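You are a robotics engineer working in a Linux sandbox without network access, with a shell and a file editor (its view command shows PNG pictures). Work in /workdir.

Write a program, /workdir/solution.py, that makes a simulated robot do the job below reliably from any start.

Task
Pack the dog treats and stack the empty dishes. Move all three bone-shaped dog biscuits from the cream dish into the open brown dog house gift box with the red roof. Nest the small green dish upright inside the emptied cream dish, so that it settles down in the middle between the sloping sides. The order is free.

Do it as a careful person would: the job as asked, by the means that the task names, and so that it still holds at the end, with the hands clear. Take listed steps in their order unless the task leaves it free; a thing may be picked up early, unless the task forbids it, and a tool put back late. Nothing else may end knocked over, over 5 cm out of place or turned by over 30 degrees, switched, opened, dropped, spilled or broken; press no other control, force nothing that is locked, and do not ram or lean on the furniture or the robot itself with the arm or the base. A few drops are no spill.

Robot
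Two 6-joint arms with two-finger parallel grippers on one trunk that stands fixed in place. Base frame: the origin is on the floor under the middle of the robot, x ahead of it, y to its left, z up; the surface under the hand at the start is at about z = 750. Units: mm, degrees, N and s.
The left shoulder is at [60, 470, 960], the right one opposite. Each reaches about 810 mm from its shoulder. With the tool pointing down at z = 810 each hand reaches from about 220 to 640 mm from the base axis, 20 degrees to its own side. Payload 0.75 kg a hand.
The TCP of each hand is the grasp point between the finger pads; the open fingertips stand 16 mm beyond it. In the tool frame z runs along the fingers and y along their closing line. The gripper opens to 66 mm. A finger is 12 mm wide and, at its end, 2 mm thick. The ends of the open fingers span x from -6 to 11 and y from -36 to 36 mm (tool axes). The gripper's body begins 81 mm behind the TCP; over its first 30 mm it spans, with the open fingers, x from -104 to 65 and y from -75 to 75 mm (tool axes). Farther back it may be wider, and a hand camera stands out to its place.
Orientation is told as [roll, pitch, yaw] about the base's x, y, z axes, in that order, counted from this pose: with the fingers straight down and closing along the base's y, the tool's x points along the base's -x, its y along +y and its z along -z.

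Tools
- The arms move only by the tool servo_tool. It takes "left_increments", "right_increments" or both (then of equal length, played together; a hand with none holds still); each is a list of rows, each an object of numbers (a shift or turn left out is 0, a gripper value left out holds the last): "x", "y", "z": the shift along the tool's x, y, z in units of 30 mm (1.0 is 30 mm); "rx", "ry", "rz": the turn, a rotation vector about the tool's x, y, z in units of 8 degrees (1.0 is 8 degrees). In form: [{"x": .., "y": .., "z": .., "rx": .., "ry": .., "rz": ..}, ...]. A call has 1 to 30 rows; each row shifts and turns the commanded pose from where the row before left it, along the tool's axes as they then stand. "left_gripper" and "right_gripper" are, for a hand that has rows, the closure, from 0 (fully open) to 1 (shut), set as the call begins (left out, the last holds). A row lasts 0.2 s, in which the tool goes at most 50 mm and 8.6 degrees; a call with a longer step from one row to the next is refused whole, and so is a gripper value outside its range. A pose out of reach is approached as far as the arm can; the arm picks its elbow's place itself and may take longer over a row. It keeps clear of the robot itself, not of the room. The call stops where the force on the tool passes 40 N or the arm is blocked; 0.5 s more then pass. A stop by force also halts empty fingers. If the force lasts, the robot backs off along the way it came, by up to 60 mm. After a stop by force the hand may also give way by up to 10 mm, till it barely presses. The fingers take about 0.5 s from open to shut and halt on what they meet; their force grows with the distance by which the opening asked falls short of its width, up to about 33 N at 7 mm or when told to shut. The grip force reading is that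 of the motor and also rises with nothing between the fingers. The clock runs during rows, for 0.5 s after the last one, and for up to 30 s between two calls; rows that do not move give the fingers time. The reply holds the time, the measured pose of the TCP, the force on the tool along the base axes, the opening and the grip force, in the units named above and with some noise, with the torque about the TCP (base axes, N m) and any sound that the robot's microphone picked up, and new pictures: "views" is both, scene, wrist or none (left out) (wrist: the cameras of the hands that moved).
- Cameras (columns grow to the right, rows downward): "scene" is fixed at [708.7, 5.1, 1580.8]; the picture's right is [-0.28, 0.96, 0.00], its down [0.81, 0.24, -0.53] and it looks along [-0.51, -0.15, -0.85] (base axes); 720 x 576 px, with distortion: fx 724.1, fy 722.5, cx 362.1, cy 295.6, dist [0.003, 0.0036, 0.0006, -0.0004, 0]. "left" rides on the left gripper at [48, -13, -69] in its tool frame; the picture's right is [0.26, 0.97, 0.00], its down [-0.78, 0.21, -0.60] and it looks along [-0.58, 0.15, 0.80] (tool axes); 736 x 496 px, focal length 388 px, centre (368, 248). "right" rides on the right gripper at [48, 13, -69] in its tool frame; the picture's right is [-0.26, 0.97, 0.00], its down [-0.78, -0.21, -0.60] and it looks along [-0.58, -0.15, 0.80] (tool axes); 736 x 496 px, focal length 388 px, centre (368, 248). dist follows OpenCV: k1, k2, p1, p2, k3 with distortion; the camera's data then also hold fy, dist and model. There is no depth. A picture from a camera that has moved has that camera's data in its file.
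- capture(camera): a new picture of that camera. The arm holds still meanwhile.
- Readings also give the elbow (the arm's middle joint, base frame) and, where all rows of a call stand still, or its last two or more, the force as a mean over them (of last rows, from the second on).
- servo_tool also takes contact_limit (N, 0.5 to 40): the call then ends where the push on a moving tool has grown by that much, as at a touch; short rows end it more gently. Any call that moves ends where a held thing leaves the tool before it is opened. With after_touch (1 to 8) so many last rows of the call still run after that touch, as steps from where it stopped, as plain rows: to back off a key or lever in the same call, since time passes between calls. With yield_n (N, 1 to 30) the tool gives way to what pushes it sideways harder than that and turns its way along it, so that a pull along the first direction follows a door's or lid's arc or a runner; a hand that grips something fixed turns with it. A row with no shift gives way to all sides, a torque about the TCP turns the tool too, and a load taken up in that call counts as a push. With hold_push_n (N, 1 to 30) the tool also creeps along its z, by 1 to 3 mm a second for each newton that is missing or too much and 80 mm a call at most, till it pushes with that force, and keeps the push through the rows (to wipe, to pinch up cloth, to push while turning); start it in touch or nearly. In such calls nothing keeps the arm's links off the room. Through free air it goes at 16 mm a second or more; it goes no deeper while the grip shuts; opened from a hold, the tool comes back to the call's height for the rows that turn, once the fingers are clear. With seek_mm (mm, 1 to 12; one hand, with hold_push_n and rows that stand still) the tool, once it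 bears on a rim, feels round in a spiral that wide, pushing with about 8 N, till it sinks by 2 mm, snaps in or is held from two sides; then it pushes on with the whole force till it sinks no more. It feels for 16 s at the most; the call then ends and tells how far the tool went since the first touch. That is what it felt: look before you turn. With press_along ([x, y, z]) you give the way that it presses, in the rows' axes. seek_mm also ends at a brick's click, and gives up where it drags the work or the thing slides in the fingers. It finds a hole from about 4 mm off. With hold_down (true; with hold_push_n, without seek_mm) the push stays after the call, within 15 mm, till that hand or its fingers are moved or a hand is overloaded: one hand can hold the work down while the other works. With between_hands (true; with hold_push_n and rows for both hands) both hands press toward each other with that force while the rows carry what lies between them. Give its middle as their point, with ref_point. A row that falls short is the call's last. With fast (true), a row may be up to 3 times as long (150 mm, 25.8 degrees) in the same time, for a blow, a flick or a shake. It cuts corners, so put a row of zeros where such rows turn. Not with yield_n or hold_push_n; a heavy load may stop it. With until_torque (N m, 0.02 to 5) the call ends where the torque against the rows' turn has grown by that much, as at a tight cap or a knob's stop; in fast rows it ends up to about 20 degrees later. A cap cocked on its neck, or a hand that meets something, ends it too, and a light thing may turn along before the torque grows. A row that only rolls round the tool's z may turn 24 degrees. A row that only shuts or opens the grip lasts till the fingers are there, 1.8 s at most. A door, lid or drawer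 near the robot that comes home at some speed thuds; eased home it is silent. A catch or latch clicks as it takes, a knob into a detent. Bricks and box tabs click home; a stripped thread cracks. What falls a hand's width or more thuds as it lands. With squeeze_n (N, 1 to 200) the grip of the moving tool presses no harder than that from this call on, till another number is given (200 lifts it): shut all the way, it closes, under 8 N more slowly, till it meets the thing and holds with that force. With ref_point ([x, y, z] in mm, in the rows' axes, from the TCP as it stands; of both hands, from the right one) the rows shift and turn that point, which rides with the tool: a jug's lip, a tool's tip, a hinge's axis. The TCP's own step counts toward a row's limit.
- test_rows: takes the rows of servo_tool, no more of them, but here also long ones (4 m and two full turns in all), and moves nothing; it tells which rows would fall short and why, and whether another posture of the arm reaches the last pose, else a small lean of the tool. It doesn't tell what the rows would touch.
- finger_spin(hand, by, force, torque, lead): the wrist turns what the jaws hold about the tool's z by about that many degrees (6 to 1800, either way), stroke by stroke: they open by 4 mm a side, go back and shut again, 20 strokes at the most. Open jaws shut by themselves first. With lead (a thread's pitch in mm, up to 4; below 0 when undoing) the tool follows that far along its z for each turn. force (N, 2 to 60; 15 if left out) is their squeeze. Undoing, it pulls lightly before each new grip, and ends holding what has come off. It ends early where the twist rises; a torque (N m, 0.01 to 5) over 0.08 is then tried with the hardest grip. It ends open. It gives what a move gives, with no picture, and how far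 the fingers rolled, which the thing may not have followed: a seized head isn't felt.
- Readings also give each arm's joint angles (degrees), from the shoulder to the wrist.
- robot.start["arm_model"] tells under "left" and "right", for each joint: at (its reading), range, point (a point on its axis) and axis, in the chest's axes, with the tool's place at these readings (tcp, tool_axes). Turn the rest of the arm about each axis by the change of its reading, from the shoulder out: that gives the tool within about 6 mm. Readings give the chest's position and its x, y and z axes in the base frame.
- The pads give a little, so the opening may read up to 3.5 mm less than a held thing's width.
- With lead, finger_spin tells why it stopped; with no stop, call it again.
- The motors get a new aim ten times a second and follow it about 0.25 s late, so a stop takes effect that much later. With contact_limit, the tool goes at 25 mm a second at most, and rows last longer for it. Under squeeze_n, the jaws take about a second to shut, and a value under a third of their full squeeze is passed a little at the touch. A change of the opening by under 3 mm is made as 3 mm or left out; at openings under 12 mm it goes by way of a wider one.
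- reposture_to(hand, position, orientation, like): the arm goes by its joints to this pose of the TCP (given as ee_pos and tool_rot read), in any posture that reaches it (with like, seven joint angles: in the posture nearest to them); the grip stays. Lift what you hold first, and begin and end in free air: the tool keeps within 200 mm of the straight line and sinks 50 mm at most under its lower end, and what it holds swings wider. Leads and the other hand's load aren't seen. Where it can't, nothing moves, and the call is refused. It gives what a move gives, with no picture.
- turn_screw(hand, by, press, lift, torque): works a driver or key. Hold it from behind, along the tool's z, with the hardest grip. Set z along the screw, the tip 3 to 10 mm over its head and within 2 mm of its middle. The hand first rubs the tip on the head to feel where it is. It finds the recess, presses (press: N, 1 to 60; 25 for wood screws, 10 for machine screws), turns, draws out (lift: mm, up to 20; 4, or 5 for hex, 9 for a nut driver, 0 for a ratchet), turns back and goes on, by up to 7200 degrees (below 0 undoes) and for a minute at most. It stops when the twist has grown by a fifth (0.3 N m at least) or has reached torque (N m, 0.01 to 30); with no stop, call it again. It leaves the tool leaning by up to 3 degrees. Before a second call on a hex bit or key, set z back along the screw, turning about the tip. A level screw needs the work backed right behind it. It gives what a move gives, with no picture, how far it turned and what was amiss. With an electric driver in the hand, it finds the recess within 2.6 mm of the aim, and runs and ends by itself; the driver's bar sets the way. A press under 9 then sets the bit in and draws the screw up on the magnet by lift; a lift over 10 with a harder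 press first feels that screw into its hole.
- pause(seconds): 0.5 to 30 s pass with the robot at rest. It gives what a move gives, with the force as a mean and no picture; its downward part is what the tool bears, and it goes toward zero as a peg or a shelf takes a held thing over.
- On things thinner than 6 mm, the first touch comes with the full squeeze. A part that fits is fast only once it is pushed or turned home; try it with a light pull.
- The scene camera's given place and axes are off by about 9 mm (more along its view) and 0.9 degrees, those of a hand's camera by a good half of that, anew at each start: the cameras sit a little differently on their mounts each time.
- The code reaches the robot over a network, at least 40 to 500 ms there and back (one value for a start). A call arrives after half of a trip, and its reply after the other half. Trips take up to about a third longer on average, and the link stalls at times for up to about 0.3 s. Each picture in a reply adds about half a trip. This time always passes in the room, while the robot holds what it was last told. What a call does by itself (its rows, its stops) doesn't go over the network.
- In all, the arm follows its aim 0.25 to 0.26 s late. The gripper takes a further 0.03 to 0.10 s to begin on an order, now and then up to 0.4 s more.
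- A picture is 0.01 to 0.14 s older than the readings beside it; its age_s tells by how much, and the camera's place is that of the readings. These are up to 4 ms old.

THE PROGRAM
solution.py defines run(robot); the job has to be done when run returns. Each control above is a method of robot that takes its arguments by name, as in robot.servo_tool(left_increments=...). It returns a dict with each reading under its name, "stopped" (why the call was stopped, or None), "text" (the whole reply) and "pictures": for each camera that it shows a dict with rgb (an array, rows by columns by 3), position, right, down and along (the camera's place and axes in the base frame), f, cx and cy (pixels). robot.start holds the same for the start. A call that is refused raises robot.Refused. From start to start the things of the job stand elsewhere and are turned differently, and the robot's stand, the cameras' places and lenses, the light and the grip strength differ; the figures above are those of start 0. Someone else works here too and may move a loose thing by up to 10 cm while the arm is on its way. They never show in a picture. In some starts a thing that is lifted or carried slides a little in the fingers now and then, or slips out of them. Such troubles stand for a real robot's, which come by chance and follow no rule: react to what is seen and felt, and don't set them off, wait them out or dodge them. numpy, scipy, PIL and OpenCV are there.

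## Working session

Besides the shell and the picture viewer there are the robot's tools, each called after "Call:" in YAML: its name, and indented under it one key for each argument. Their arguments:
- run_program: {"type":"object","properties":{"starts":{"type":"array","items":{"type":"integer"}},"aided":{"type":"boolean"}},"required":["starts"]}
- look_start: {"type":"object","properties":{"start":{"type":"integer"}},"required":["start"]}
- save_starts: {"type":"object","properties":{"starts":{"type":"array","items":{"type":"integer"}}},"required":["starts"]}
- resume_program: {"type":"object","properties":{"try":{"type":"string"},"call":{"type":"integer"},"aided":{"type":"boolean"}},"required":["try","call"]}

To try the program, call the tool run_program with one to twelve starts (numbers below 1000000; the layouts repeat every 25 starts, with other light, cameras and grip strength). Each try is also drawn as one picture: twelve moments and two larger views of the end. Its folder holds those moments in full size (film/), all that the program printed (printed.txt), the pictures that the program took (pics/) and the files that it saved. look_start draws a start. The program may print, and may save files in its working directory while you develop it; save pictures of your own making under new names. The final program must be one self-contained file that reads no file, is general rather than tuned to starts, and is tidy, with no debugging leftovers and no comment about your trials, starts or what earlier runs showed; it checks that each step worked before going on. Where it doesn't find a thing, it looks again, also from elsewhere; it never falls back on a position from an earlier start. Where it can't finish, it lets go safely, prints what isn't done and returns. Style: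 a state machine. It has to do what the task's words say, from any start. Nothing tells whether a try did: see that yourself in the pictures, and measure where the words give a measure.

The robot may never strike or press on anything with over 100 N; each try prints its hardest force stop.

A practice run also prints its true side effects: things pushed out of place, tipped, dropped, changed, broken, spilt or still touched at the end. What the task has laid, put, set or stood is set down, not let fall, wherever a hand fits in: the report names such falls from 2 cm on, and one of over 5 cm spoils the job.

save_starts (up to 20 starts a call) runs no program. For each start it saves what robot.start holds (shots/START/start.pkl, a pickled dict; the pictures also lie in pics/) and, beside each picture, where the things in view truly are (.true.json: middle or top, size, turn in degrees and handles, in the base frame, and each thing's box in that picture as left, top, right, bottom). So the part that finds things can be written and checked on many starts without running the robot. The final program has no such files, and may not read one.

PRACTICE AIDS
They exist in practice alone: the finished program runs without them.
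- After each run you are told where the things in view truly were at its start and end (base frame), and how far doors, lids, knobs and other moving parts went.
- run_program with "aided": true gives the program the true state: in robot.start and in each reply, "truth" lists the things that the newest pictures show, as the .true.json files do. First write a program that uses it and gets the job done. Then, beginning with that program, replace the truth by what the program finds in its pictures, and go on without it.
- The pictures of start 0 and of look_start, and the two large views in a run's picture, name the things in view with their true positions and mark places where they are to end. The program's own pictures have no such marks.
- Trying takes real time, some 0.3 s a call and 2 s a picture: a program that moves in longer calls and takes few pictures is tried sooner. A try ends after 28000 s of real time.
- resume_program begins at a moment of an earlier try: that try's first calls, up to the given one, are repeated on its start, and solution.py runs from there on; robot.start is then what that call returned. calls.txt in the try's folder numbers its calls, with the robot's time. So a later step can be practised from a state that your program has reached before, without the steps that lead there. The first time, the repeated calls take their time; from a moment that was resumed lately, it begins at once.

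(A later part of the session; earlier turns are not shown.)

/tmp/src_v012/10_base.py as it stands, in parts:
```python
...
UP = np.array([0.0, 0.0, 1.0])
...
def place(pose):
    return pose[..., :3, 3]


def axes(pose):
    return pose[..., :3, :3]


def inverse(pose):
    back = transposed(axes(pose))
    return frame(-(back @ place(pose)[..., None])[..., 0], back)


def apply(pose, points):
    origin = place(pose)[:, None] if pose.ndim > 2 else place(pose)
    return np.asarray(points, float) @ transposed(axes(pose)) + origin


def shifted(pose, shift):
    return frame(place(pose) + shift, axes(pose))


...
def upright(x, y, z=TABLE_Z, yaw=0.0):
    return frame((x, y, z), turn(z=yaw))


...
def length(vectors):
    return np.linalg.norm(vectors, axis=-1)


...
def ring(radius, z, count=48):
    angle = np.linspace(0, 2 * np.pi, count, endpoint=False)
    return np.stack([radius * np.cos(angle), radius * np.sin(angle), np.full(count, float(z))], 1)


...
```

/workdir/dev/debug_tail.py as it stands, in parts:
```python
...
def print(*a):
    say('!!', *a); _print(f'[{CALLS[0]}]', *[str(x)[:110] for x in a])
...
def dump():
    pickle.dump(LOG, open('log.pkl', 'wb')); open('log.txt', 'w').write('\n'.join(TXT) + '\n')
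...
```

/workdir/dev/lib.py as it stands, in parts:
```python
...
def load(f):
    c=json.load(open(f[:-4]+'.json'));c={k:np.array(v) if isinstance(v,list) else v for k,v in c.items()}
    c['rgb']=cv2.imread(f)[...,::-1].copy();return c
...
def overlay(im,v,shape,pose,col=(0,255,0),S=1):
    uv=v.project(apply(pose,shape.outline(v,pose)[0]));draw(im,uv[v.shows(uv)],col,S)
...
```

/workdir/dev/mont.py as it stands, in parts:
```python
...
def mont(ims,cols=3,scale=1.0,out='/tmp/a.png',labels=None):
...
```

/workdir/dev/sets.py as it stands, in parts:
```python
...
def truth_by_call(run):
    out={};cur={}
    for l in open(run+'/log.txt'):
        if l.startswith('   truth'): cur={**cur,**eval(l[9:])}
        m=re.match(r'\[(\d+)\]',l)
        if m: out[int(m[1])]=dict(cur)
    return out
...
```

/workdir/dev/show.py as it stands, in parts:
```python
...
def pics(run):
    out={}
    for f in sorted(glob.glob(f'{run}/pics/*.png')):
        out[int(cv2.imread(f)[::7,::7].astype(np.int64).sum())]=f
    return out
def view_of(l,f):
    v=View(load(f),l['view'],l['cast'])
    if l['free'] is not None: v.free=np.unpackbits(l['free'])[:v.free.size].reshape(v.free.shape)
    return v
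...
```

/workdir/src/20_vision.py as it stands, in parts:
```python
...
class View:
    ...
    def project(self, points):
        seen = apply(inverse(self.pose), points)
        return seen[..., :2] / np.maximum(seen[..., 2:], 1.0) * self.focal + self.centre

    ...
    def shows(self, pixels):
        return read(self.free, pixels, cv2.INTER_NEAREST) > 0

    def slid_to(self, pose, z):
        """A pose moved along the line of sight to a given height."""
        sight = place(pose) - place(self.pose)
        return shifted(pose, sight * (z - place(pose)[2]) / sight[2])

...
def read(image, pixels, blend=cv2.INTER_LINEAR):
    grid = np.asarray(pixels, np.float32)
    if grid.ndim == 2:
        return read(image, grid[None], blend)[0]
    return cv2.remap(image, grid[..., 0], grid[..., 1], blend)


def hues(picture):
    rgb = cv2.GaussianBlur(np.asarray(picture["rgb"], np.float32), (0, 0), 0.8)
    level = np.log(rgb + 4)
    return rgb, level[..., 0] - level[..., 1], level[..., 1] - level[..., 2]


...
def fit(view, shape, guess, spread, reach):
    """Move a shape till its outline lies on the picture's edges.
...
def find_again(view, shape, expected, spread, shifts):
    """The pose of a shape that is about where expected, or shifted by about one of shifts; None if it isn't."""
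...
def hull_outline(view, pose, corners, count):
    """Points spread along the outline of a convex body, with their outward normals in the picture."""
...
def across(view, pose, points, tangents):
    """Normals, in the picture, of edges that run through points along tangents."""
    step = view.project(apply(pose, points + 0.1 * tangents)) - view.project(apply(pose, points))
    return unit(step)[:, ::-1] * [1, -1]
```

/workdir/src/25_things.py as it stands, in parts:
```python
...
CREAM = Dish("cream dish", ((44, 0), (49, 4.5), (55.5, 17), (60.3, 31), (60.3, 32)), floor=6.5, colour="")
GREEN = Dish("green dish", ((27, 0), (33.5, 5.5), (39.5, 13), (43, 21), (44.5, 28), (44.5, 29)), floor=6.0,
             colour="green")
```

```bash
cd /workdir && echo "=== 102"; awk '/## check_dishes/{f=1} f' runs/013_start102/log.txt | grep -v "scene BISC" | cut -c1-200 | head -64; grep -h -A1 -B3 "load False.*depth" runs/013_start102/log.txt | cut -c1-180 | tail -22
```

```text
=== 102
## check_dishes
[48] t=144 r to [ 258.4 -124.1  993.9] err [-1.1 -3.4  0.9] rot 0.4 q [ 61.   2. 101.  -3.  68. -33.] F [ -7. -12.  -2.] op 44.4 0.0
      found CREAM [356.6 -55.  750.1]  yaw -3.7 tilt 3.0 sup 0.93 shown 1.00
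      NONE; best GREEN [340.7 -66.5 750. ]  yaw 0.0 tilt 0.0 sup 0.00 shown 1.00
## reach_dish
[49] t=147 r to [ 292.2 -298.6  940. ] err [0.1 2.  4.3] rot 1.0 q [ 38.  -9. 123.  -2.  65. -10.] F [11. 10.  2.] op 44.4 0.0
      found GREEN [ 347.2 -321.1  748.3]  yaw 0.0 tilt 2.6 sup 0.95 shown 1.00
   plan cost 36 at [ 327.3 -280.8  778.1] lean 22 opening 24 standoffs [45]
   truth {'bead dish': [(423.0, -307.0, 765.0, 76.0, 0)]}
[50] t=151 r to [ 318.9 -266.2  819.8] err [-0.4  1.3  0.9] rot 0.7 q [ 51.  18. 121. -27.  53.  40.] F [1. 4. 6.] op 23.7 0.1
      AGAIN FAILED x7 GREEN [ 352.2 -315.2  750.7] d [6.7 5.2 0.7] yaw -0.0 tilt 0.3 sup 0.03 shown 0.80
!! Setback: the green dish is no longer where it was
## recover
## survey
[51] t=155 r to [ 340. -450. 1060.] err [-2.  -1.6 -0.9] rot 0.4 q [  5. -15. 107.  -1.  89.   5.] F [ -1.   0. -11.] op 23.7 0.1
      watch GREEN [ 426.4 -309.3  750. ] -2 was [ 345.5 -320.4  750. ]
## check_dishes
[53] t=162 r to [261.7  23.9 994. ] err [-0.1 -1.4 -1.8] rot 0.7 q [69. 35. 52. -3. 89. 34.] F [-10. -26.  -8.] op 23.7 0.1
      found CREAM [348.4 -54.8 750.8]  yaw 2.5 tilt 2.3 sup 0.92 shown 1.00
      NONE; best GREEN [336.9 -47.2 750. ]  yaw 0.0 tilt 0.0 sup 0.00 shown 1.00
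## reach_dish
[54] t=166 r to [ 360.9 -240.7  927.8] err [-0.5  1.1 -1.5] rot 0.3 q [ 38.   9. 105.  -2.  67.  -4.] F [13. 12.  1.] op 23.7 0.0
      found GREEN [ 426.2 -310.6  748.4]  yaw -4.0 tilt 1.4 sup 0.98 shown 1.00
   plan cost 35 at [ 401.2 -273.6  778.1] lean 22 opening 24 standoffs [45]
[55] t=170 r to [ 390.8 -260.4  819.8] err [-0.1  1.5  0.6] rot 0.4 q [ 44.  24. 110. -29.  53.  25.] F [3. 3. 6.] op 23.7 0.0
      again x7 GREEN [ 426.7 -303.2  751.5] d [1.9 7.1 1.5] yaw 0.0 tilt 2.2 sup 0.83 shown 0.81
[56] t=171 r to [ 390.1 -253.   819.7] err [1.  0.2 0.8] rot 0.3 q [ 46.  24. 110. -32.  53.  29.] F [2. 1. 5.] op 23.7 0.0
      again x7 GREEN [ 428.1 -302.9  751. ] d [ 1.4  0.3 -0.5] yaw 0.1 tilt 1.5 sup 0.84 shown 0.81
## take_dish
[57] t=173 r to [ 401.  -263.3  788.8] err [-0.8  0.1  0.6] rot 0.5 q [ 43.  29. 110. -33.  48.  29.] F [0. 2. 5.] op 23.7 0.1
[58] t=174 r to [ 403.8 -266.5  778.6] err [0.2 0.1 1.2] rot 0.4 q [ 42.  30. 110. -35.  46.  30.] F [3. 4. 5.] op 23.7 0.0
   truth {'bead dish': [(424.0, -307.0, 765.0, 77.0, 1)]}
   truth {'bead dish': [(426.0, -306.0, 786.0, 78.0, 3)]}
[60] t=178 r to [ 404.2 -266.7  802.5] err [ 0.8 -0.2 -1.2] rot 0.4 q [ 42.  27. 110. -33.  49.  27.] F [ -3.  -3. -10.] op 4.1 32.8
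      again x1 GREEN [ 427.8 -301.3  773.4] d [-1.8  1.9 -0.3] yaw 0.4 tilt 3.6 sup 0.86 shown 0.51
      load True [  4.2 -27.1  41.6] z [ -0.4 -25.2 -51.4] depth 18.0
## carry_dish
   truth {'bead dish': [(384.0, -174.0, 785.0, 83.0, 2)]}
[61] t=181 r to [ 358.9 -135.   800.3] err [ 0.8 -0.4 -0.5] rot 0.4 q [ 59.  37.  91. -29.  62.  33.] F [ -9. -16.   3.] op 4.1 32.6
      again x1 GREEN [ 384.7 -168.6  773.6] d [-0.4  0.5  0.3] yaw 4.1 tilt 2.0 sup 0.88 shown 0.51
      load True [  4.2 -26.7  41. ] z [ -0.2 -25.7 -51.2] depth 18.6
## centre_dish
   truth {'bead dish': [(347.0, -60.0, 801.0, 87.0, 3)]}
[62] t=186 r to [319.8 -22.5 815.7] err [-0.3 -1.  -1.3] rot 0.3 q [ 70.  50.  62. -26.  80.  31.] F [ -8. -24.   1.] op 4.1 33.2
      again x1 GREEN [345.7 -54.7 790.7] d [-1.4  1.2  0.8] yaw 7.8 tilt 0.5 sup 0.88 shown 0.51
      load True [  4.3 -25.4  39.4] z [ -0.7 -26.1 -51. ] depth 19.7
      again x7 CREAM [351.7 -51.1 748.3] d [ 4.2  3.6 -1.7] yaw -0.6 tilt 0.0 sup 0.67 shown 0.34
   truth {'bead dish': [(352.0, -56.0, 800.0, 88.0, 3)]}
[63] t=188 r to [323.8 -19.7 814.6] err [-0.1 -0.4 -0.9] rot 0.7 q [ 70.  51.  61. -27.  80.  31.] F [-10. -23.   2.] op 4.1 32.8
      again x1 GREEN [349.8 -50.4 790.8] d [-0.8  0.6  0.4] yaw 8.5 tilt 0.3 sup 0.92 shown 0.51
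      load True [  4.4 -24.7  38.6] z [ -0.8 -26.2 -51. ] depth 20.2
      again x7 CREAM [356.2 -51.4 749.1] d [ 6.  -0.7 -0.9] yaw 0.6 tilt 0.1 sup 0.72 shown 0.30
   truth {'bead dish': [(358.0, -56.0, 801.0, 87.0, 3)]}
[64] t=189 r to [329.7 -20.7 814.1] err [0.4 0.5 0. ] rot 0.1 q [ 69.  52.  60. -27.  81.  30.] F [-10. -25.   2.] op 4.1 33.1
      again x1 GREEN [353.8 -49.  792.3] d [-2.1  1.6  1.2] yaw 8.1 tilt 0.6 sup 0.94 shown 0.50
      load False [  4.4 -24.7  38.6] z [ -0.8 -26.2 -51. ] depth 20.2
!! Setback: the green dish is not in the fingers
## recover
## put_down
   truth {'bead dish': [(386.0, -177.0, 796.0, 79.0, 3)], 'treat dis': [(352.0, -58.0, 766.0, -92.0, 0)]}
[65] t=193 r to [ 363.8 -135.4  814.1] err [-0.2 -1.6 -5.1] rot 0.7 q [ 59.  38.  88. -29.  68.  35.] F [ 9. 17. -6.] op 4.1 32.8
   truth {'bead dish': [(386.0, -176.0, 770.0, 79.0, 2)]}
[66] t=194 r to [ 363.7 -135.4  781.6] err [-0.1 -0.5  0.6] rot 0.3 q [ 59.  41.  88. -30.  64.  38.] F [4. 5. 4.] op 4.1 33.8
   truth {'bead dish': [(388.0, -174.0, 766.0, 79.0, 2)], 'treat dis': [(353.0, -55.0, 766.0, -91.0, 0)]}
[82] t=233 r to [328.5 -12.  813.8] err [-0.1 -0.4 -1.2] rot 0.4 q [ 70.  55.  55. -28.  84.  29.] F [ -8. -26.   1.] op 3.0 32.9
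      again x1 GREEN [354.7 -43.2 789.4] d [ 0.2 -0.4 -0.5] yaw -7.6 tilt 1.0 sup 0.92 shown 0.51
      load False [  4.  -24.2  39. ] z [  0.2 -27.3 -50.4] depth 20.3
!! Setback: the green dish is not in the fingers
--
   truth {'bead dish': [(355.0, -50.0, 800.0, 73.0, 3)]}
[98] t=274 r to [327.6 -12.4 814.5] err [-0.6 -1.5 -2. ] rot 0.4 q [ 69.  53.  57. -27.  83.  30.] F [ -8. -25.   2.] op 2.6 32.4
      again x1 GREEN [352.4 -43.7 789.8] d [-0.8  0.7  0.6] yaw -7.9 tilt 0.1 sup 0.93 shown 0.51
      load False [  3.9 -24.9  39. ] z [ -0.1 -26.  -51.1] depth 19.8
!! Setback: the green dish is not in the fingers
--
   truth {'bead dish': [(356.0, -58.0, 799.0, 67.0, 2)]}
[114] t=316 r to [327.  -22.  816.1] err [-0.5 -0.7 -3.4] rot 0.5 q [ 69.  50.  62. -26.  79.  30.] F [ -8. -22.   2.] op 3.7 32.6
      again x1 GREEN [352.5 -51.7 789. ] d [-1.3  1.5  1.2] yaw -16.0 tilt 0.8 sup 0.92 shown 0.49
      load False [  3.3 -25.8  40.1] z [ -0.9 -24.8 -51.7] depth 18.4
!! Setback: the green dish is not in the fingers
--
   truth {'bead dish': [(402.0, -169.0, 785.0, 82.0, 2)]}
[130] t=353 r to [ 371.7 -136.6  799. ] err [ 1.2  0.7 -0.5] rot 0.2 q [ 57.  35.  94. -30.  56.  22.] F [ -7. -13.   3.] op 3.3 32.8
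      again x1 GREEN [ 399.9 -162.2  773.6] d [-1.8  1.1  1.3] yaw 0.1 tilt 3.5 sup 0.88 shown 0.51
      load False [  5.6 -26.   39.5] z [ -0.  -25.1 -51.5] depth 19.2
!! Setback: the green dish is not in the fingers
```

```bash
cd /workdir && grep -n "watch\|^## survey\|treat dis" runs/013_start124/log.txt | cut -c1-200 | head -30; python3 -m dev.show 013_start102 2 1.0 60 62 64 82
```

```text
1:## survey
2:   truth {'dog biscu': [(278.0, -46.0, 761.0, -87.0, 0), (300.0, -50.0, 761.0, -94.0, 0), (322.0, -54.0, 761.0, -88.0, 0)], 'dog house': [(544.0, -48.0, 794.0, 50.0, 0)], 'bead dish': [(353.0, -310.
6:      watch BOX [549.2 -62.1 750. ] 49 was None
7:      watch CREAM [458.4 131.6 750. ] 5 was None
8:      watch GREEN [ 351.9 -313.9  750. ] -4 was None
36:   truth {'dog biscu': [(279.0, -41.0, 761.0, -87.0, 0), (301.0, -50.0, 761.0, -94.0, 0), (323.0, -49.0, 761.0, -88.0, 0)], 'treat dis': [(301.0, -43.0, 766.0, -90.0, 0)]}
75:   truth {'dog biscu': [(280.0, -42.0, 761.0, -87.0, 0), (556.0, -70.0, 755.0, -119.0, 0), (323.0, -43.0, 762.0, -88.0, 0)], 'treat dis': [(302.0, -37.0, 766.0, -90.0, 0)]}
76:   truth {'dog biscu': [(278.0, -43.0, 805.0, -87.0, 0), (556.0, -70.0, 755.0, -119.0, 0), (323.0, -43.0, 761.0, -88.0, 0)], 'treat dis': [(301.0, -37.0, 766.0, -90.0, 0)]}
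110:   truth {'dog biscu': [(553.0, -63.0, 764.0, -134.0, 0), (556.0, -70.0, 755.0, -119.0, 0), (324.0, -43.0, 762.0, -88.0, 1)], 'treat dis': [(302.0, -37.0, 767.0, -90.0, 1)]}
112:   truth {'dog biscu': [(553.0, -63.0, 764.0, -134.0, 0), (556.0, -70.0, 755.0, -119.0, 0), (324.0, -44.0, 761.0, -88.0, 0)], 'treat dis': [(302.0, -33.0, 766.0, -88.0, 0)]}
137:## survey
148:## survey
159:## survey
170:## survey
180:## survey
192:## survey
203:## survey
213:## survey
225:## survey
233:      watch CREAM [312.  -36.8 750. ] 7 was [505.4 167.2 750. ]
272:   truth {'bead dish': [(302.0, -38.0, 773.0, 82.0, 3)], 'treat dis': [(302.0, -34.0, 768.0, -88.0, 3)]}
273:   truth {'bead dish': [(302.0, -38.0, 772.0, 81.0, 0)], 'treat dis': [(302.0, -35.0, 766.0, -88.0, 0)]}
283:## survey
```

View /tmp/a.png

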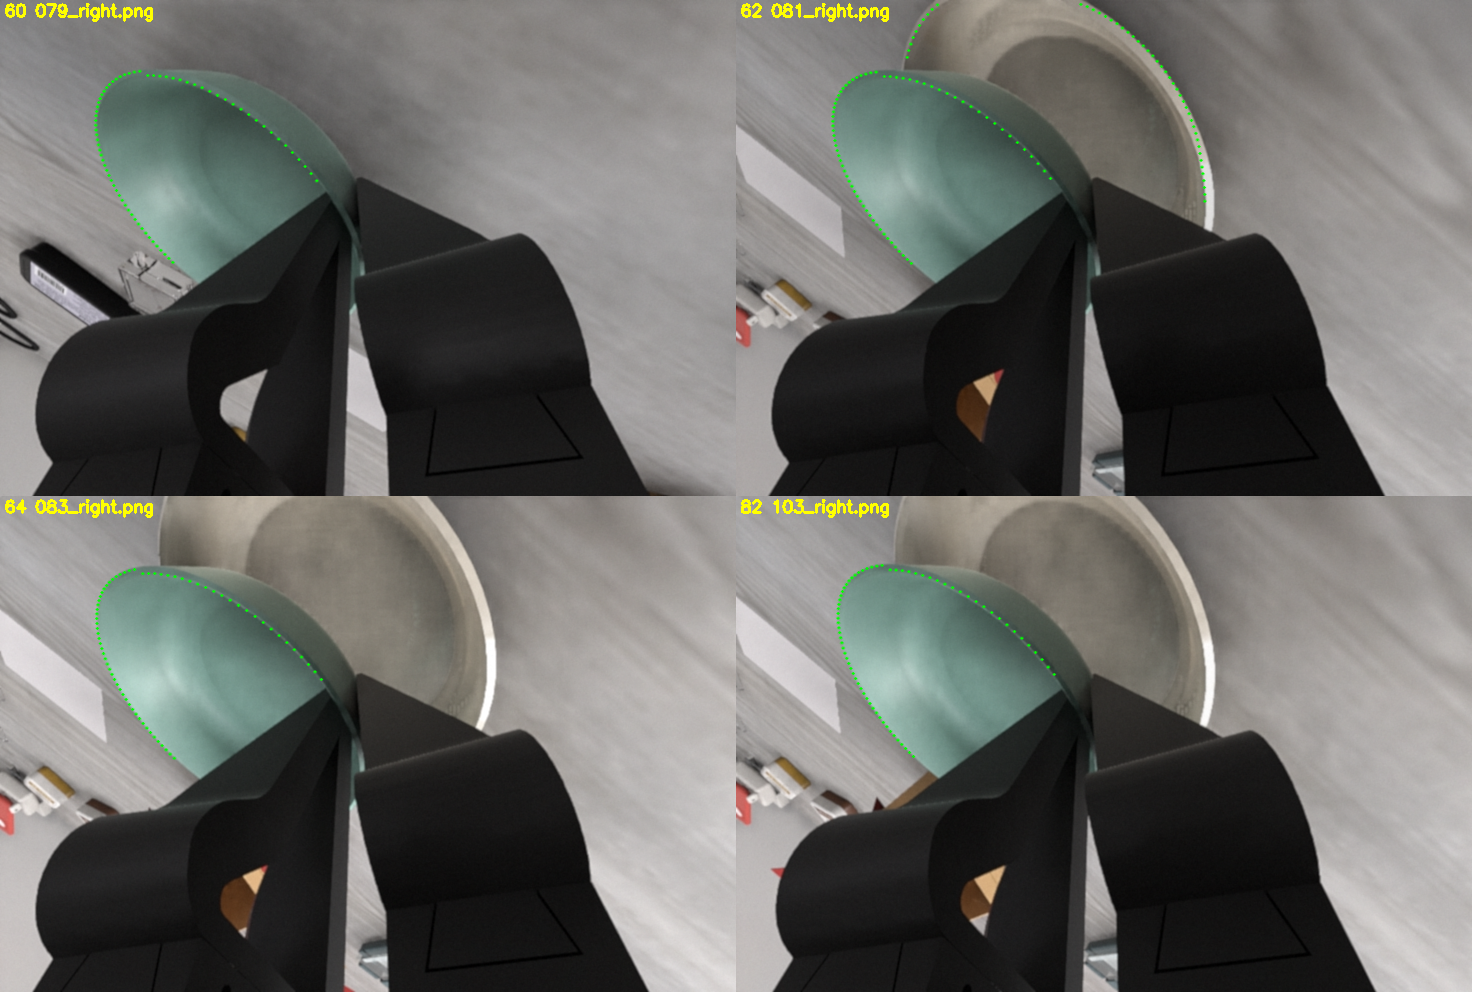

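```bash
cd /workdir && cat > dev/t_tmp.py <<'EOF'
from dev.show import *
run='runs/013_start124';L=[l for l in pickle.load(open(run+'/log.pkl','rb')) if l['kind']=='fit' and l['name']=='CREAM'];P=pics(run)
ims=[]
for c in sorted({l['call'] for l in L if l['scene']})[:12]:
    print(c,[(place(l['pose'])[:2].round().tolist(),round(l['support'],2)) for l in L if l['scene'] and l['call']==c])
for c,sc in ((1,True),(49,False)):
    ls=[l for l in L if l['call']==c and l['scene']==sc];f=P[ls[0]['key']];im=cv2.imread(f);raw=im.copy()
    for l in ls: overlay(im,view_of(l,f),CREAM,l['pose'],(0,255,0) if l['support']>.5 else (255,0,255))
    ims+=[raw,im]
mont(ims,2,1.0)
EOF
python3 -m dev.t_tmp
```

```text
3 [([349.0, -339.0], np.float64(0.31)), ([364.0, -345.0], np.float64(0.32)), ([490.0, 115.0], np.float64(0.53)), ([458.0, 132.0], np.float64(0.62))]
6 [([300.0, -44.0], np.float64(0.67)), ([301.0, -94.0], np.float64(0.43)), ([354.0, -323.0], np.float64(0.29)), ([296.0, -74.0], np.float64(0.55))]
47 [([354.0, -324.0], np.float64(0.29)), ([340.0, -321.0], np.float64(0.38)), ([503.0, 154.0], np.float64(0.53)), ([365.0, -321.0], np.float64(0.35))]
49 [([495.0, 151.0], np.float64(0.52)), ([476.0, 155.0], np.float64(0.62)), ([480.0, 128.0], np.float64(0.26)), ([525.0, 150.0], np.float64(0.49))]
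50 [([368.0, -333.0], np.float64(0.32)), ([312.0, -88.0], np.float64(0.44)), ([351.0, -332.0], np.float64(0.34)), ([275.0, 300.0], np.float64(0.5))]
52 [([367.0, -334.0], np.float64(0.29)), ([480.0, 144.0], np.float64(0.68)), ([351.0, -334.0], np.float64(0.38)), ([380.0, -323.0], np.float64(0.32))]
53 [([508.0, 151.0], np.float64(0.54)), ([487.0, 146.0], np.float64(0.63)), ([491.0, 119.0], np.float64(0.49)), ([468.0, 145.0], np.float64(0.67))]
54 [([366.0, -335.0], np.float64(0.29)), ([351.0, -334.0], np.float64(0.35)), ([312.0, -88.0], np.float64(0.46)), ([286.0, 285.0], np.float64(0.52))]
56 [([365.0, -334.0], np.float64(0.32)), ([477.0, 143.0], np.float64(0.61)), ([351.0, -333.0], np.float64(0.37)), ([379.0, -324.0], np.float64(0.3))]
58 [([506.0, 142.0], np.float64(0.47)), ([461.0, 148.0], np.float64(0.58)), ([481.0, 150.0], np.float64(0.6)), ([467.0, 123.0], np.float64(0.55))]
59 [([368.0, -334.0], np.float64(0.32)), ([350.0, -332.0], np.float64(0.39)), ([312.0, -87.0], np.float64(0.47)), ([511.0, 147.0], np.float64(0.41))]
61 [([365.0, -333.0], np.float64(0.29)), ([350.0, -331.0], np.float64(0.37)), ([494.0, 140.0], np.float64(0.53)), ([378.0, -328.0], np.float64(0.24))]Traceback (most recent call last):
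  File "<frozen runpy>", line 203, in _run_module_as_main
  File "<frozen runpy>", line 88, in _run_code
  File "/workdir/dev/t_tmp.py", line 7, in <module>
    ls=[l for l in L if l['call']==c and l['scene']==sc];f=P[ls[0]['key']];im=cv2.imread(f);raw=im.copy()
                                                             ~~^^^
IndexError: list index out of range
```

View /tmp/a.png

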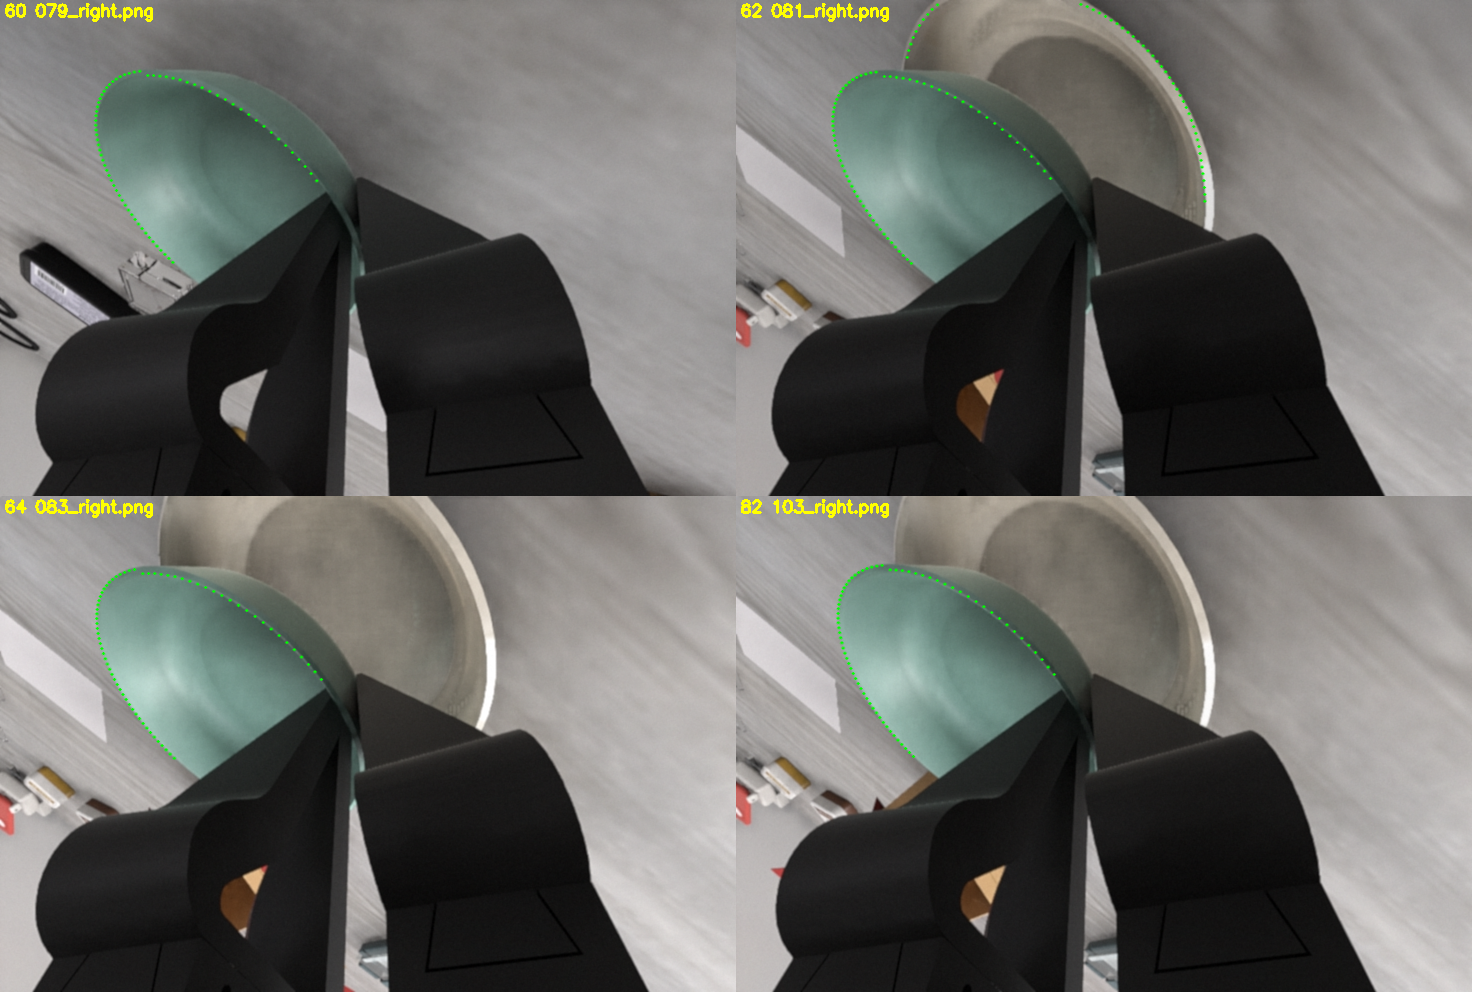

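```bash
cd /workdir && sed -i 's/((1,True),(49,False))/((3,True),(49,False))/; /^for c in sorted/,+1d' dev/t_tmp.py && python3 -m dev.t_tmp
```

```text
(no output)
```

View /tmp/a.png

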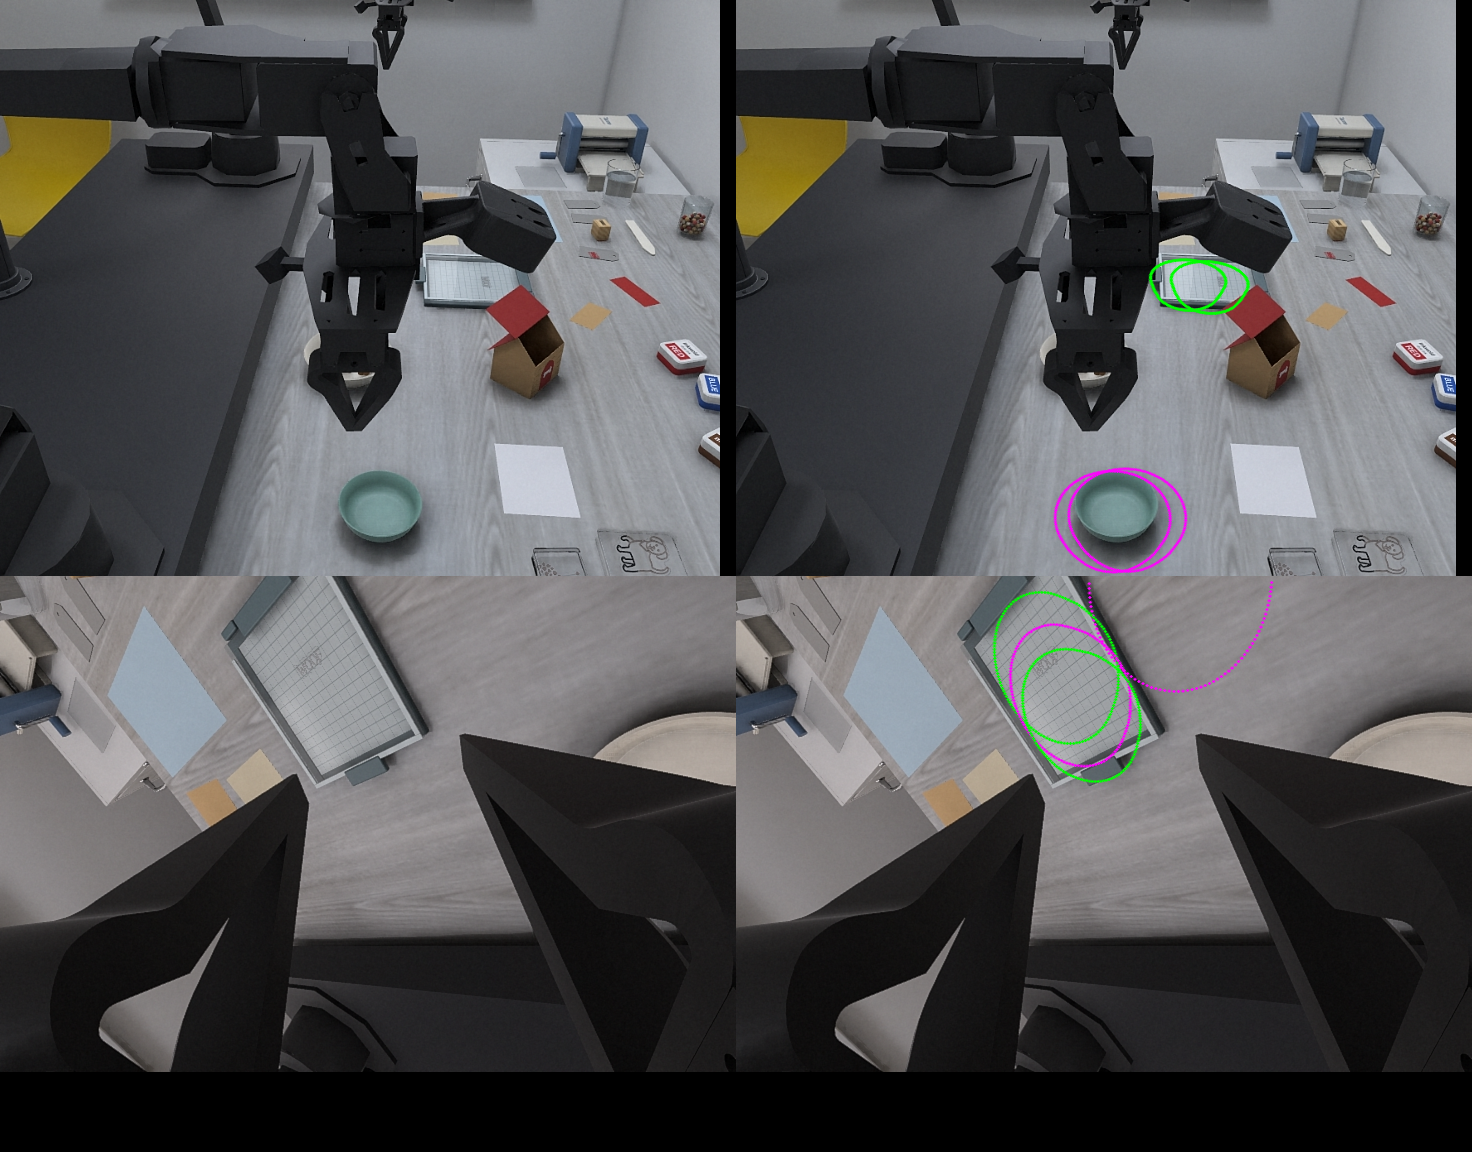

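```bash
cd /workdir && cat > dev/t_tmp.py <<'EOF'
from dev.show import *
from dev.sets import truth_by_call
rows=[]
for f in sorted(glob.glob('shots/*/pics/000_scene.json'))+sorted(glob.glob('runs/01[123]*/pics/000_scene.json')):
    c=json.load(open(f));rows.append((np.round(c['position']).tolist(),round(c['f']),f.split('/')[1][-3:]))
for r in sorted(rows,key=lambda r:r[0][1]): print(r[2],r[0],r[1],end=' | ')
print()
out=[]
for run in sorted(glob.glob('runs/01[123]*')):
    L=[l for l in pickle.load(open(run+'/log.pkl','rb')) if l['kind']=='fit' and l['name']=='CREAM' and l['support']>.45];P=pics(run);T=truth_by_call(run);cache={}
    for l in L:
        cs=[c for c in T if c<=l['call']+1 and 'treat dis' in T[c]]
        if not cs: continue
        t=T[max(cs)]['treat dis'][0];d=length(place(l['pose'])[:2]-t[:2])
        if l['key'] not in cache:
            v=view_of(l,P[l['key']]);_,r,y=hues(load(P[l['key']]));cache={l['key']:(v,r-l['cast'][0],y-l['cast'][1])}
        v,r,y=cache[l['key']]
        px=v.project(apply(l['pose'],np.concatenate([ring(57.3,32,72),ring(53,26,72)])));px=px[v.shows(px)]
        if len(px)<8: continue
        out.append((d,l['scene'],l['support'],np.median(read(r,px)),np.median(read(y,px)),np.percentile(read(r+y,px),50),l['spread'][0],int(run[-3:]),l['call'],l['shown']))
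pickle.dump(out,open('/tmp/cream.pkl','wb'))
o=np.array(out,float);np.set_printoptions(precision=3)
for sc in (0,1):
    good=o[(o[:,0]<(28 if sc else 16))&(o[:,1]==sc)&(o[:,2]>.7)];bad=o[(o[:,0]>80)&(o[:,1]==sc)]
    print('scene',sc,'good',len(good),'\n',np.percentile(good[:,2:6],[0,1,5,50,100],axis=0));print('bad',len(bad),'\n',np.percentile(bad[:,2:6],[0,50,90,99,100],axis=0))
EOF
python3 -m dev.t_tmp
```

```text
116 [515.0, -844.0, 1699.0] 789 | 116 [515.0, -844.0, 1699.0] 789 | 10 [766.0, -823.0, 1571.0] 789 | 124 [354.0, -817.0, 1369.0] 690 | 8 [558.0, -779.0, 1333.0] 694 | 33 [934.0, -670.0, 1733.0] 789 | 20 [780.0, -652.0, 1792.0] 789 | 24 [734.0, -651.0, 1382.0] 710 | 28 [612.0, -618.0, 1416.0] 658 | 134 [577.0, -585.0, 1547.0] 745 | 25 [-210.0, -547.0, 1384.0] 707 | 118 [866.0, -543.0, 1726.0] 789 | 104 [818.0, -531.0, 1372.0] 735 | 102 [798.0, -479.0, 1441.0] 705 | 102 [798.0, -479.0, 1441.0] 705 | 14 [801.0, -472.0, 1447.0] 757 | 12 [-92.0, -455.0, 1466.0] 766 | 2 [696.0, -452.0, 1553.0] 676 | 128 [864.0, -433.0, 1416.0] 731 | 39 [14.0, -418.0, 1545.0] 704 | 123 [650.0, -376.0, 1587.0] 657 | 107 [835.0, -368.0, 1357.0] 771 | 5 [698.0, -360.0, 1585.0] 668 | 6 [848.0, -357.0, 1554.0] 656 | 110 [801.0, -353.0, 1417.0] 758 | 101 [825.0, -334.0, 1493.0] 683 | 100 [776.0, -269.0, 1526.0] 688 | 35 [832.0, -253.0, 1484.0] 785 | 34 [833.0, -246.0, 1606.0] 725 | 112 [688.0, -219.0, 1520.0] 714 | 114 [862.0, -207.0, 1486.0] 661 | 38 [837.0, -202.0, 1550.0] 715 | 11 [742.0, -198.0, 1483.0] 694 | 17 [866.0, -191.0, 1483.0] 741 | 18 [942.0, -168.0, 1832.0] 789 | 4 [869.0, -102.0, 1525.0] 666 | 119 [918.0, -85.0, 1340.0] 744 | 30 [759.0, -80.0, 1596.0] 722 | 37 [866.0, -77.0, 1330.0] 766 | 111 [872.0, -20.0, 1338.0] 746 | 117 [819.0, -0.0, 1518.0] 711 | 117 [819.0, -0.0,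 1518.0] 711 | 0 [709.0, 5.0, 1581.0] 724 | 13 [811.0, 74.0, 1537.0] 737 | 3 [924.0, 86.0, 1418.0] 697 | 36 [688.0, 90.0, 1524.0] 776 | 19 [700.0, 136.0, 1536.0] 758 | 27 [801.0, 210.0, 1422.0] 789 | 32 [837.0, 236.0, 1371.0] 789 | 121 [654.0, 248.0, 1564.0] 708 | 1 [801.0, 301.0, 1386.0] 789 | 26 [546.0, 326.0, 1525.0] 789 | 108 [718.0, 359.0, 1412.0] 789 | 106 [686.0, 363.0, 1497.0] 699 | 31 [652.0, 376.0, 1507.0] 679 | 115 [772.0, 388.0, 1523.0] 789 | 109 [106.0, 393.0, 1595.0] 701 | 113 [685.0, 406.0, 1400.0] 789 | 7 [513.0, 422.0, 1457.0] 789 | 120 [629.0, 422.0, 1346.0] 789 | 21 [-128.0, 452.0, 1384.0] 789 | 105 [568.0, 510.0, 1354.0] 789 | 105 [568.0, 510.0, 1354.0] 789 | 16 [411.0, 542.0, 1399.0] 789 | 29 [430.0, 565.0, 1360.0] 697 | 15 [614.0, 582.0, 1455.0] 789 | 23 [833.0, 592.0, 1692.0] 789 | 9 [544.0, 622.0, 1353.0] 656 | 22 [287.0, 653.0, 1329.0] 707 | 122 [731.0, 660.0, 1771.0] 789 | 
scene 0 good 284 
 [[ 0.703 -0.014  0.034  0.036]
 [ 0.72   0.001  0.05   0.052]
 [ 0.786  0.009  0.056  0.068]
 [ 0.961  0.033  0.072  0.107]
 [ 1.     0.053  0.122  0.153]]
bad 32 
 [[ 0.455 -0.266 -0.015 -0.197]
 [ 0.505 -0.048 -0.013 -0.061]
 [ 0.546 -0.047 -0.012 -0.059]
 [ 0.601 -0.013  0.062 -0.017]
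 [ 0.613  0.002  0.063  0.002]]
scene 1 good 453 
 [[ 0.704 -0.018  0.007 -0.034]
 [ 0.71  -0.005  0.036  0.03 ]
 [ 0.738  0.004  0.045  0.055]
 [ 0.922  0.028  0.064  0.09 ]
 [ 1.     0.051  0.089  0.138]]
bad 197 
 [[ 0.45  -0.093 -0.2   -0.293]
 [ 0.552 -0.041 -0.012 -0.053]
 [ 0.642 -0.001  0.007  0.003]
 [ 0.68   0.13   0.033  0.234]
 [ 0.682  0.288  0.078  0.722]]
```

```bash
cd /workdir && cat > dev/t_nest.py <<'EOF'
"""relative cream-green offset in the held view against truth"""
from dev.show import *
from dev.sets import truth_by_call
import copy,os
def build():
    rows=[]
    for run in sorted(glob.glob('runs/01[1-9]*')):
        if not os.path.exists(run+'/log.pkl'): continue
        L=[l for l in pickle.load(open(run+'/log.pkl','rb')) if l['kind']=='fit' and not l['scene']];P=pics(run);T=truth_by_call(run)
        anchor=None;last=None;first=True
        for c in sorted({l['call'] for l in L}):
            ls=[l for l in L if l['call']==c];g=[l for l in ls if l['name']=='GREEN' and l['spread'][3]==7];cr=[l for l in ls if l['name']=='CREAM' and l['spread'][0]==6]
            if not g: anchor=None;continue
            if anchor is None: anchor=inverse(g[0]['tool'])@g[0]['guess'];cguess=None
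            if cr and cguess is None: cguess=cr[0]['guess']
            if 'bead dish' in T.get(c,{}): rows.append(dict(run=run[5:],call=c,g=g[0],c=cr[0] if cr else None,cguess=cguess,anchor=anchor,file=P[g[0]['key']],tg=T[c]['bead dish'][0],tc=T[c]['treat dis'][0]))
    pickle.dump(rows,open('/tmp/nest.pkl','wb'));return rows
rows=pickle.load(open('/tmp/nest.pkl','rb')) if os.path.exists('/tmp/nest.pkl') else build()
class Two(Dish):
    def outline(s,view,pose):
        ways=ring(1.0,0.0,140);parts=[]
        if s.mode in('hull','hull+'): parts.append(hull_outline(view,pose,s.corners,140))
        else:
            p=ways*s.radius+s.height*UP;parts.append((p,across(view,pose,p,np.cross(ways,UP))))
        if s.mode[-1]=='+':
            p=ways*s.inner+s.height*UP;parts.append((p,across(view,pose,p,np.cross(ways,UP))))
        p,n=(np.concatenate(x) for x in zip(*parts));return p,n,np.full(len(p),'')
def var(mode,inner=57):
    r=copy.copy(CREAM);r.__class__=Two;r.mode=mode;r.inner=inner;return r
if __name__=='__main__':
    V={'hull':var('hull'),'hull+57':var('hull+',57),'hull+56.3':var('hull+',56.3),'rim+57':var('rim+',57)};E={k:[] for k in V};names=[]
    for r in rows:
        if not r['c']: continue
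        tool=r['g']['tool'];v=view_of(r['g'],r['file'])
        g=find_again(v,GREEN,tool@r['anchor'],(4,4,4,7,7,7),7*np.array([[.8],[-.8],[1.6],[2.4]])*axes(tool)[:,2])
        if g is None: print('no green',r['run'],r['call']);continue
        v=view_of(r['c'],r['file']);true=np.array(r['tc'][:2])-r['tg'][:2];names.append((r['run'],r['call']))
        for k,sh in V.items():
            best=fit(v,sh,r['cguess'],(6,6,3,.5,.5,3),7)
            for s in ring(10,0,6):
                if best.support<.85: best=max(best,fit(v,sh,shifted(r['cguess'],s),(6,6,3,.5,.5,3),7),key=merit)
            c=v.slid_to(upright(*(apply(best.pose,32*UP)-32*UP)),750)
            E[k].append([*(place(c)[:2]-apply(g,14*UP)[:2]-true),best.support,*(place(best.pose)[:2]-apply(g,14*UP)[:2]-true)])
    for k,e in E.items():
        e=np.array(e);n=length(e[:,:2]);n2=length(e[:,3:]);print(k,len(e),'mean',e[:,:2].mean(0),'err',np.percentile(n,[50,75,90,100]),'unslid',np.percentile(n2,[50,75,90,100]),'sup',np.percentile(e[:,2]*100,[0,10,50]),[(names[i][0][-7:],names[i][1],e[i,:2]) for i in np.argsort(-n)[:3]])
EOF
rm -f /tmp/nest.pkl; python3 -m dev.t_nest
```

```text
hull 64 mean [0.  0.1] err [1.5 2.8 4.5 9.7] unslid [ 1.7  2.5  3.7 10.2] sup [62.8 69.6 97.9] [('tart108', 65, array([9.7, 0.7])), ('tart116', 59, array([-7.8,  2.4])), ('tart102', 61, array([7.9, 1.5]))]
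hull+57 64 mean [ 0.6 -0.3] err [ 2.3  3.7  6.1 10.4] unslid [2.2 3.6 7.1 9.6] sup [35.1 43.  58.2] [('tart117', 70, array([9.7, 3.5])), ('tart112', 54, array([-0.6, -7.7])), ('tart112', 53, array([ 3.3, -6.7]))]
hull+56.3 64 mean [ 0.2 -0.3] err [ 2.5  4.1  5.2 11.1] unslid [ 2.   3.4  4.9 11.2] sup [34.7 43.7 56.3] [('tart109', 62, array([-2.9, 10.7])), ('tart117', 70, array([ 7.1, -1.4])), ('tart108', 65, array([ 6.9, -0.1]))]
rim+57 64 mean [-1.1 -0.7] err [3.4 4.9 6.  9.8] unslid [3.5 4.8 6.1 9.7] sup [36.1 41.9 51.7] [('tart117', 70, array([ 0.8, -9.8])), ('tart105', 62, array([-4.6, -5.2])), ('tart107', 53, array([-6.8,  0.2]))]
```

```bash
cd /workdir && cat > dev/t_tmp.py <<'EOF'
from dev.t_nest import *
ims=[];labs=[]
for r in rows:
    if r['c'] and (r['run'],r['call']) in (('013_start108',65),('012_start116',59),('012_start102',61),('013_start117',70)):
        tool=r['g']['tool'];v=view_of(r['g'],r['file']);im=cv2.imread(r['file'])
        g=find_again(v,GREEN,tool@r['anchor'],(4,4,4,7,7,7),[]);overlay(im,v,GREEN,g)
        v=view_of(r['c'],r['file']);c=find_again(v,CREAM,r['cguess'],(6,6,3,.5,.5,3),ring(10,0,6));overlay(im,v,CREAM,c,(0,0,255));overlay(im,v,CREAM,r['cguess'],(255,0,0))
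        print(r['run'],'g',apply(g,14*UP),r['tg'],'c',place(c),r['tc'],'guess',place(r['cguess']),'anchor',place(r['anchor']),place(inverse(tool)@g))
        ims.append(im);labs.append(r['run'])
mont(ims,2,1.0,labels=labs)
EOF
python3 -m dev.t_tmp
```

```text
012_start102 g [350.5 -45.2 804.5] (351.0, -50.0, 801.0, 98.0, 3) c [354.6 -44.3 752. ] (349.0, -51.0, 766.0, -89.0, 0) guess [350.5 -52.7 750. ] anchor [  4.  -29.7  41.3] [  3.7 -25.2  41. ]
012_start116 g [342.   -7.3 805.3] (343.0, 1.0, 808.0, 140.0, 2) c [347.9 -14.  748.8] (351.0, -5.0, 766.0, -90.0, 0) guess [344.   -8.6 750. ] anchor [  4.  -29.7  41.3] [  5.2 -29.2  40.7]
013_start108 g [345.2  -0.9 797.5] (349.0, 8.0, 795.0, 130.0, 2) c [357.4   0.9 749.4] (351.0, 9.0, 766.0, -91.0, 0) guess [358.7  10.7 750. ] anchor [  4.  -29.7  42.3] [  2.8 -27.9  39.2]
013_start117 g [352.5  -7.  803.8] (350.0, 3.0, 804.0, 82.0, 3) c [353.2  -5.2 747.1] (350.0, 4.0, 766.0, -90.0, 0) guess [359.4  -8.7 750. ] anchor [  4.  -29.7  42.3] [  2.3 -25.1  41.4]
```

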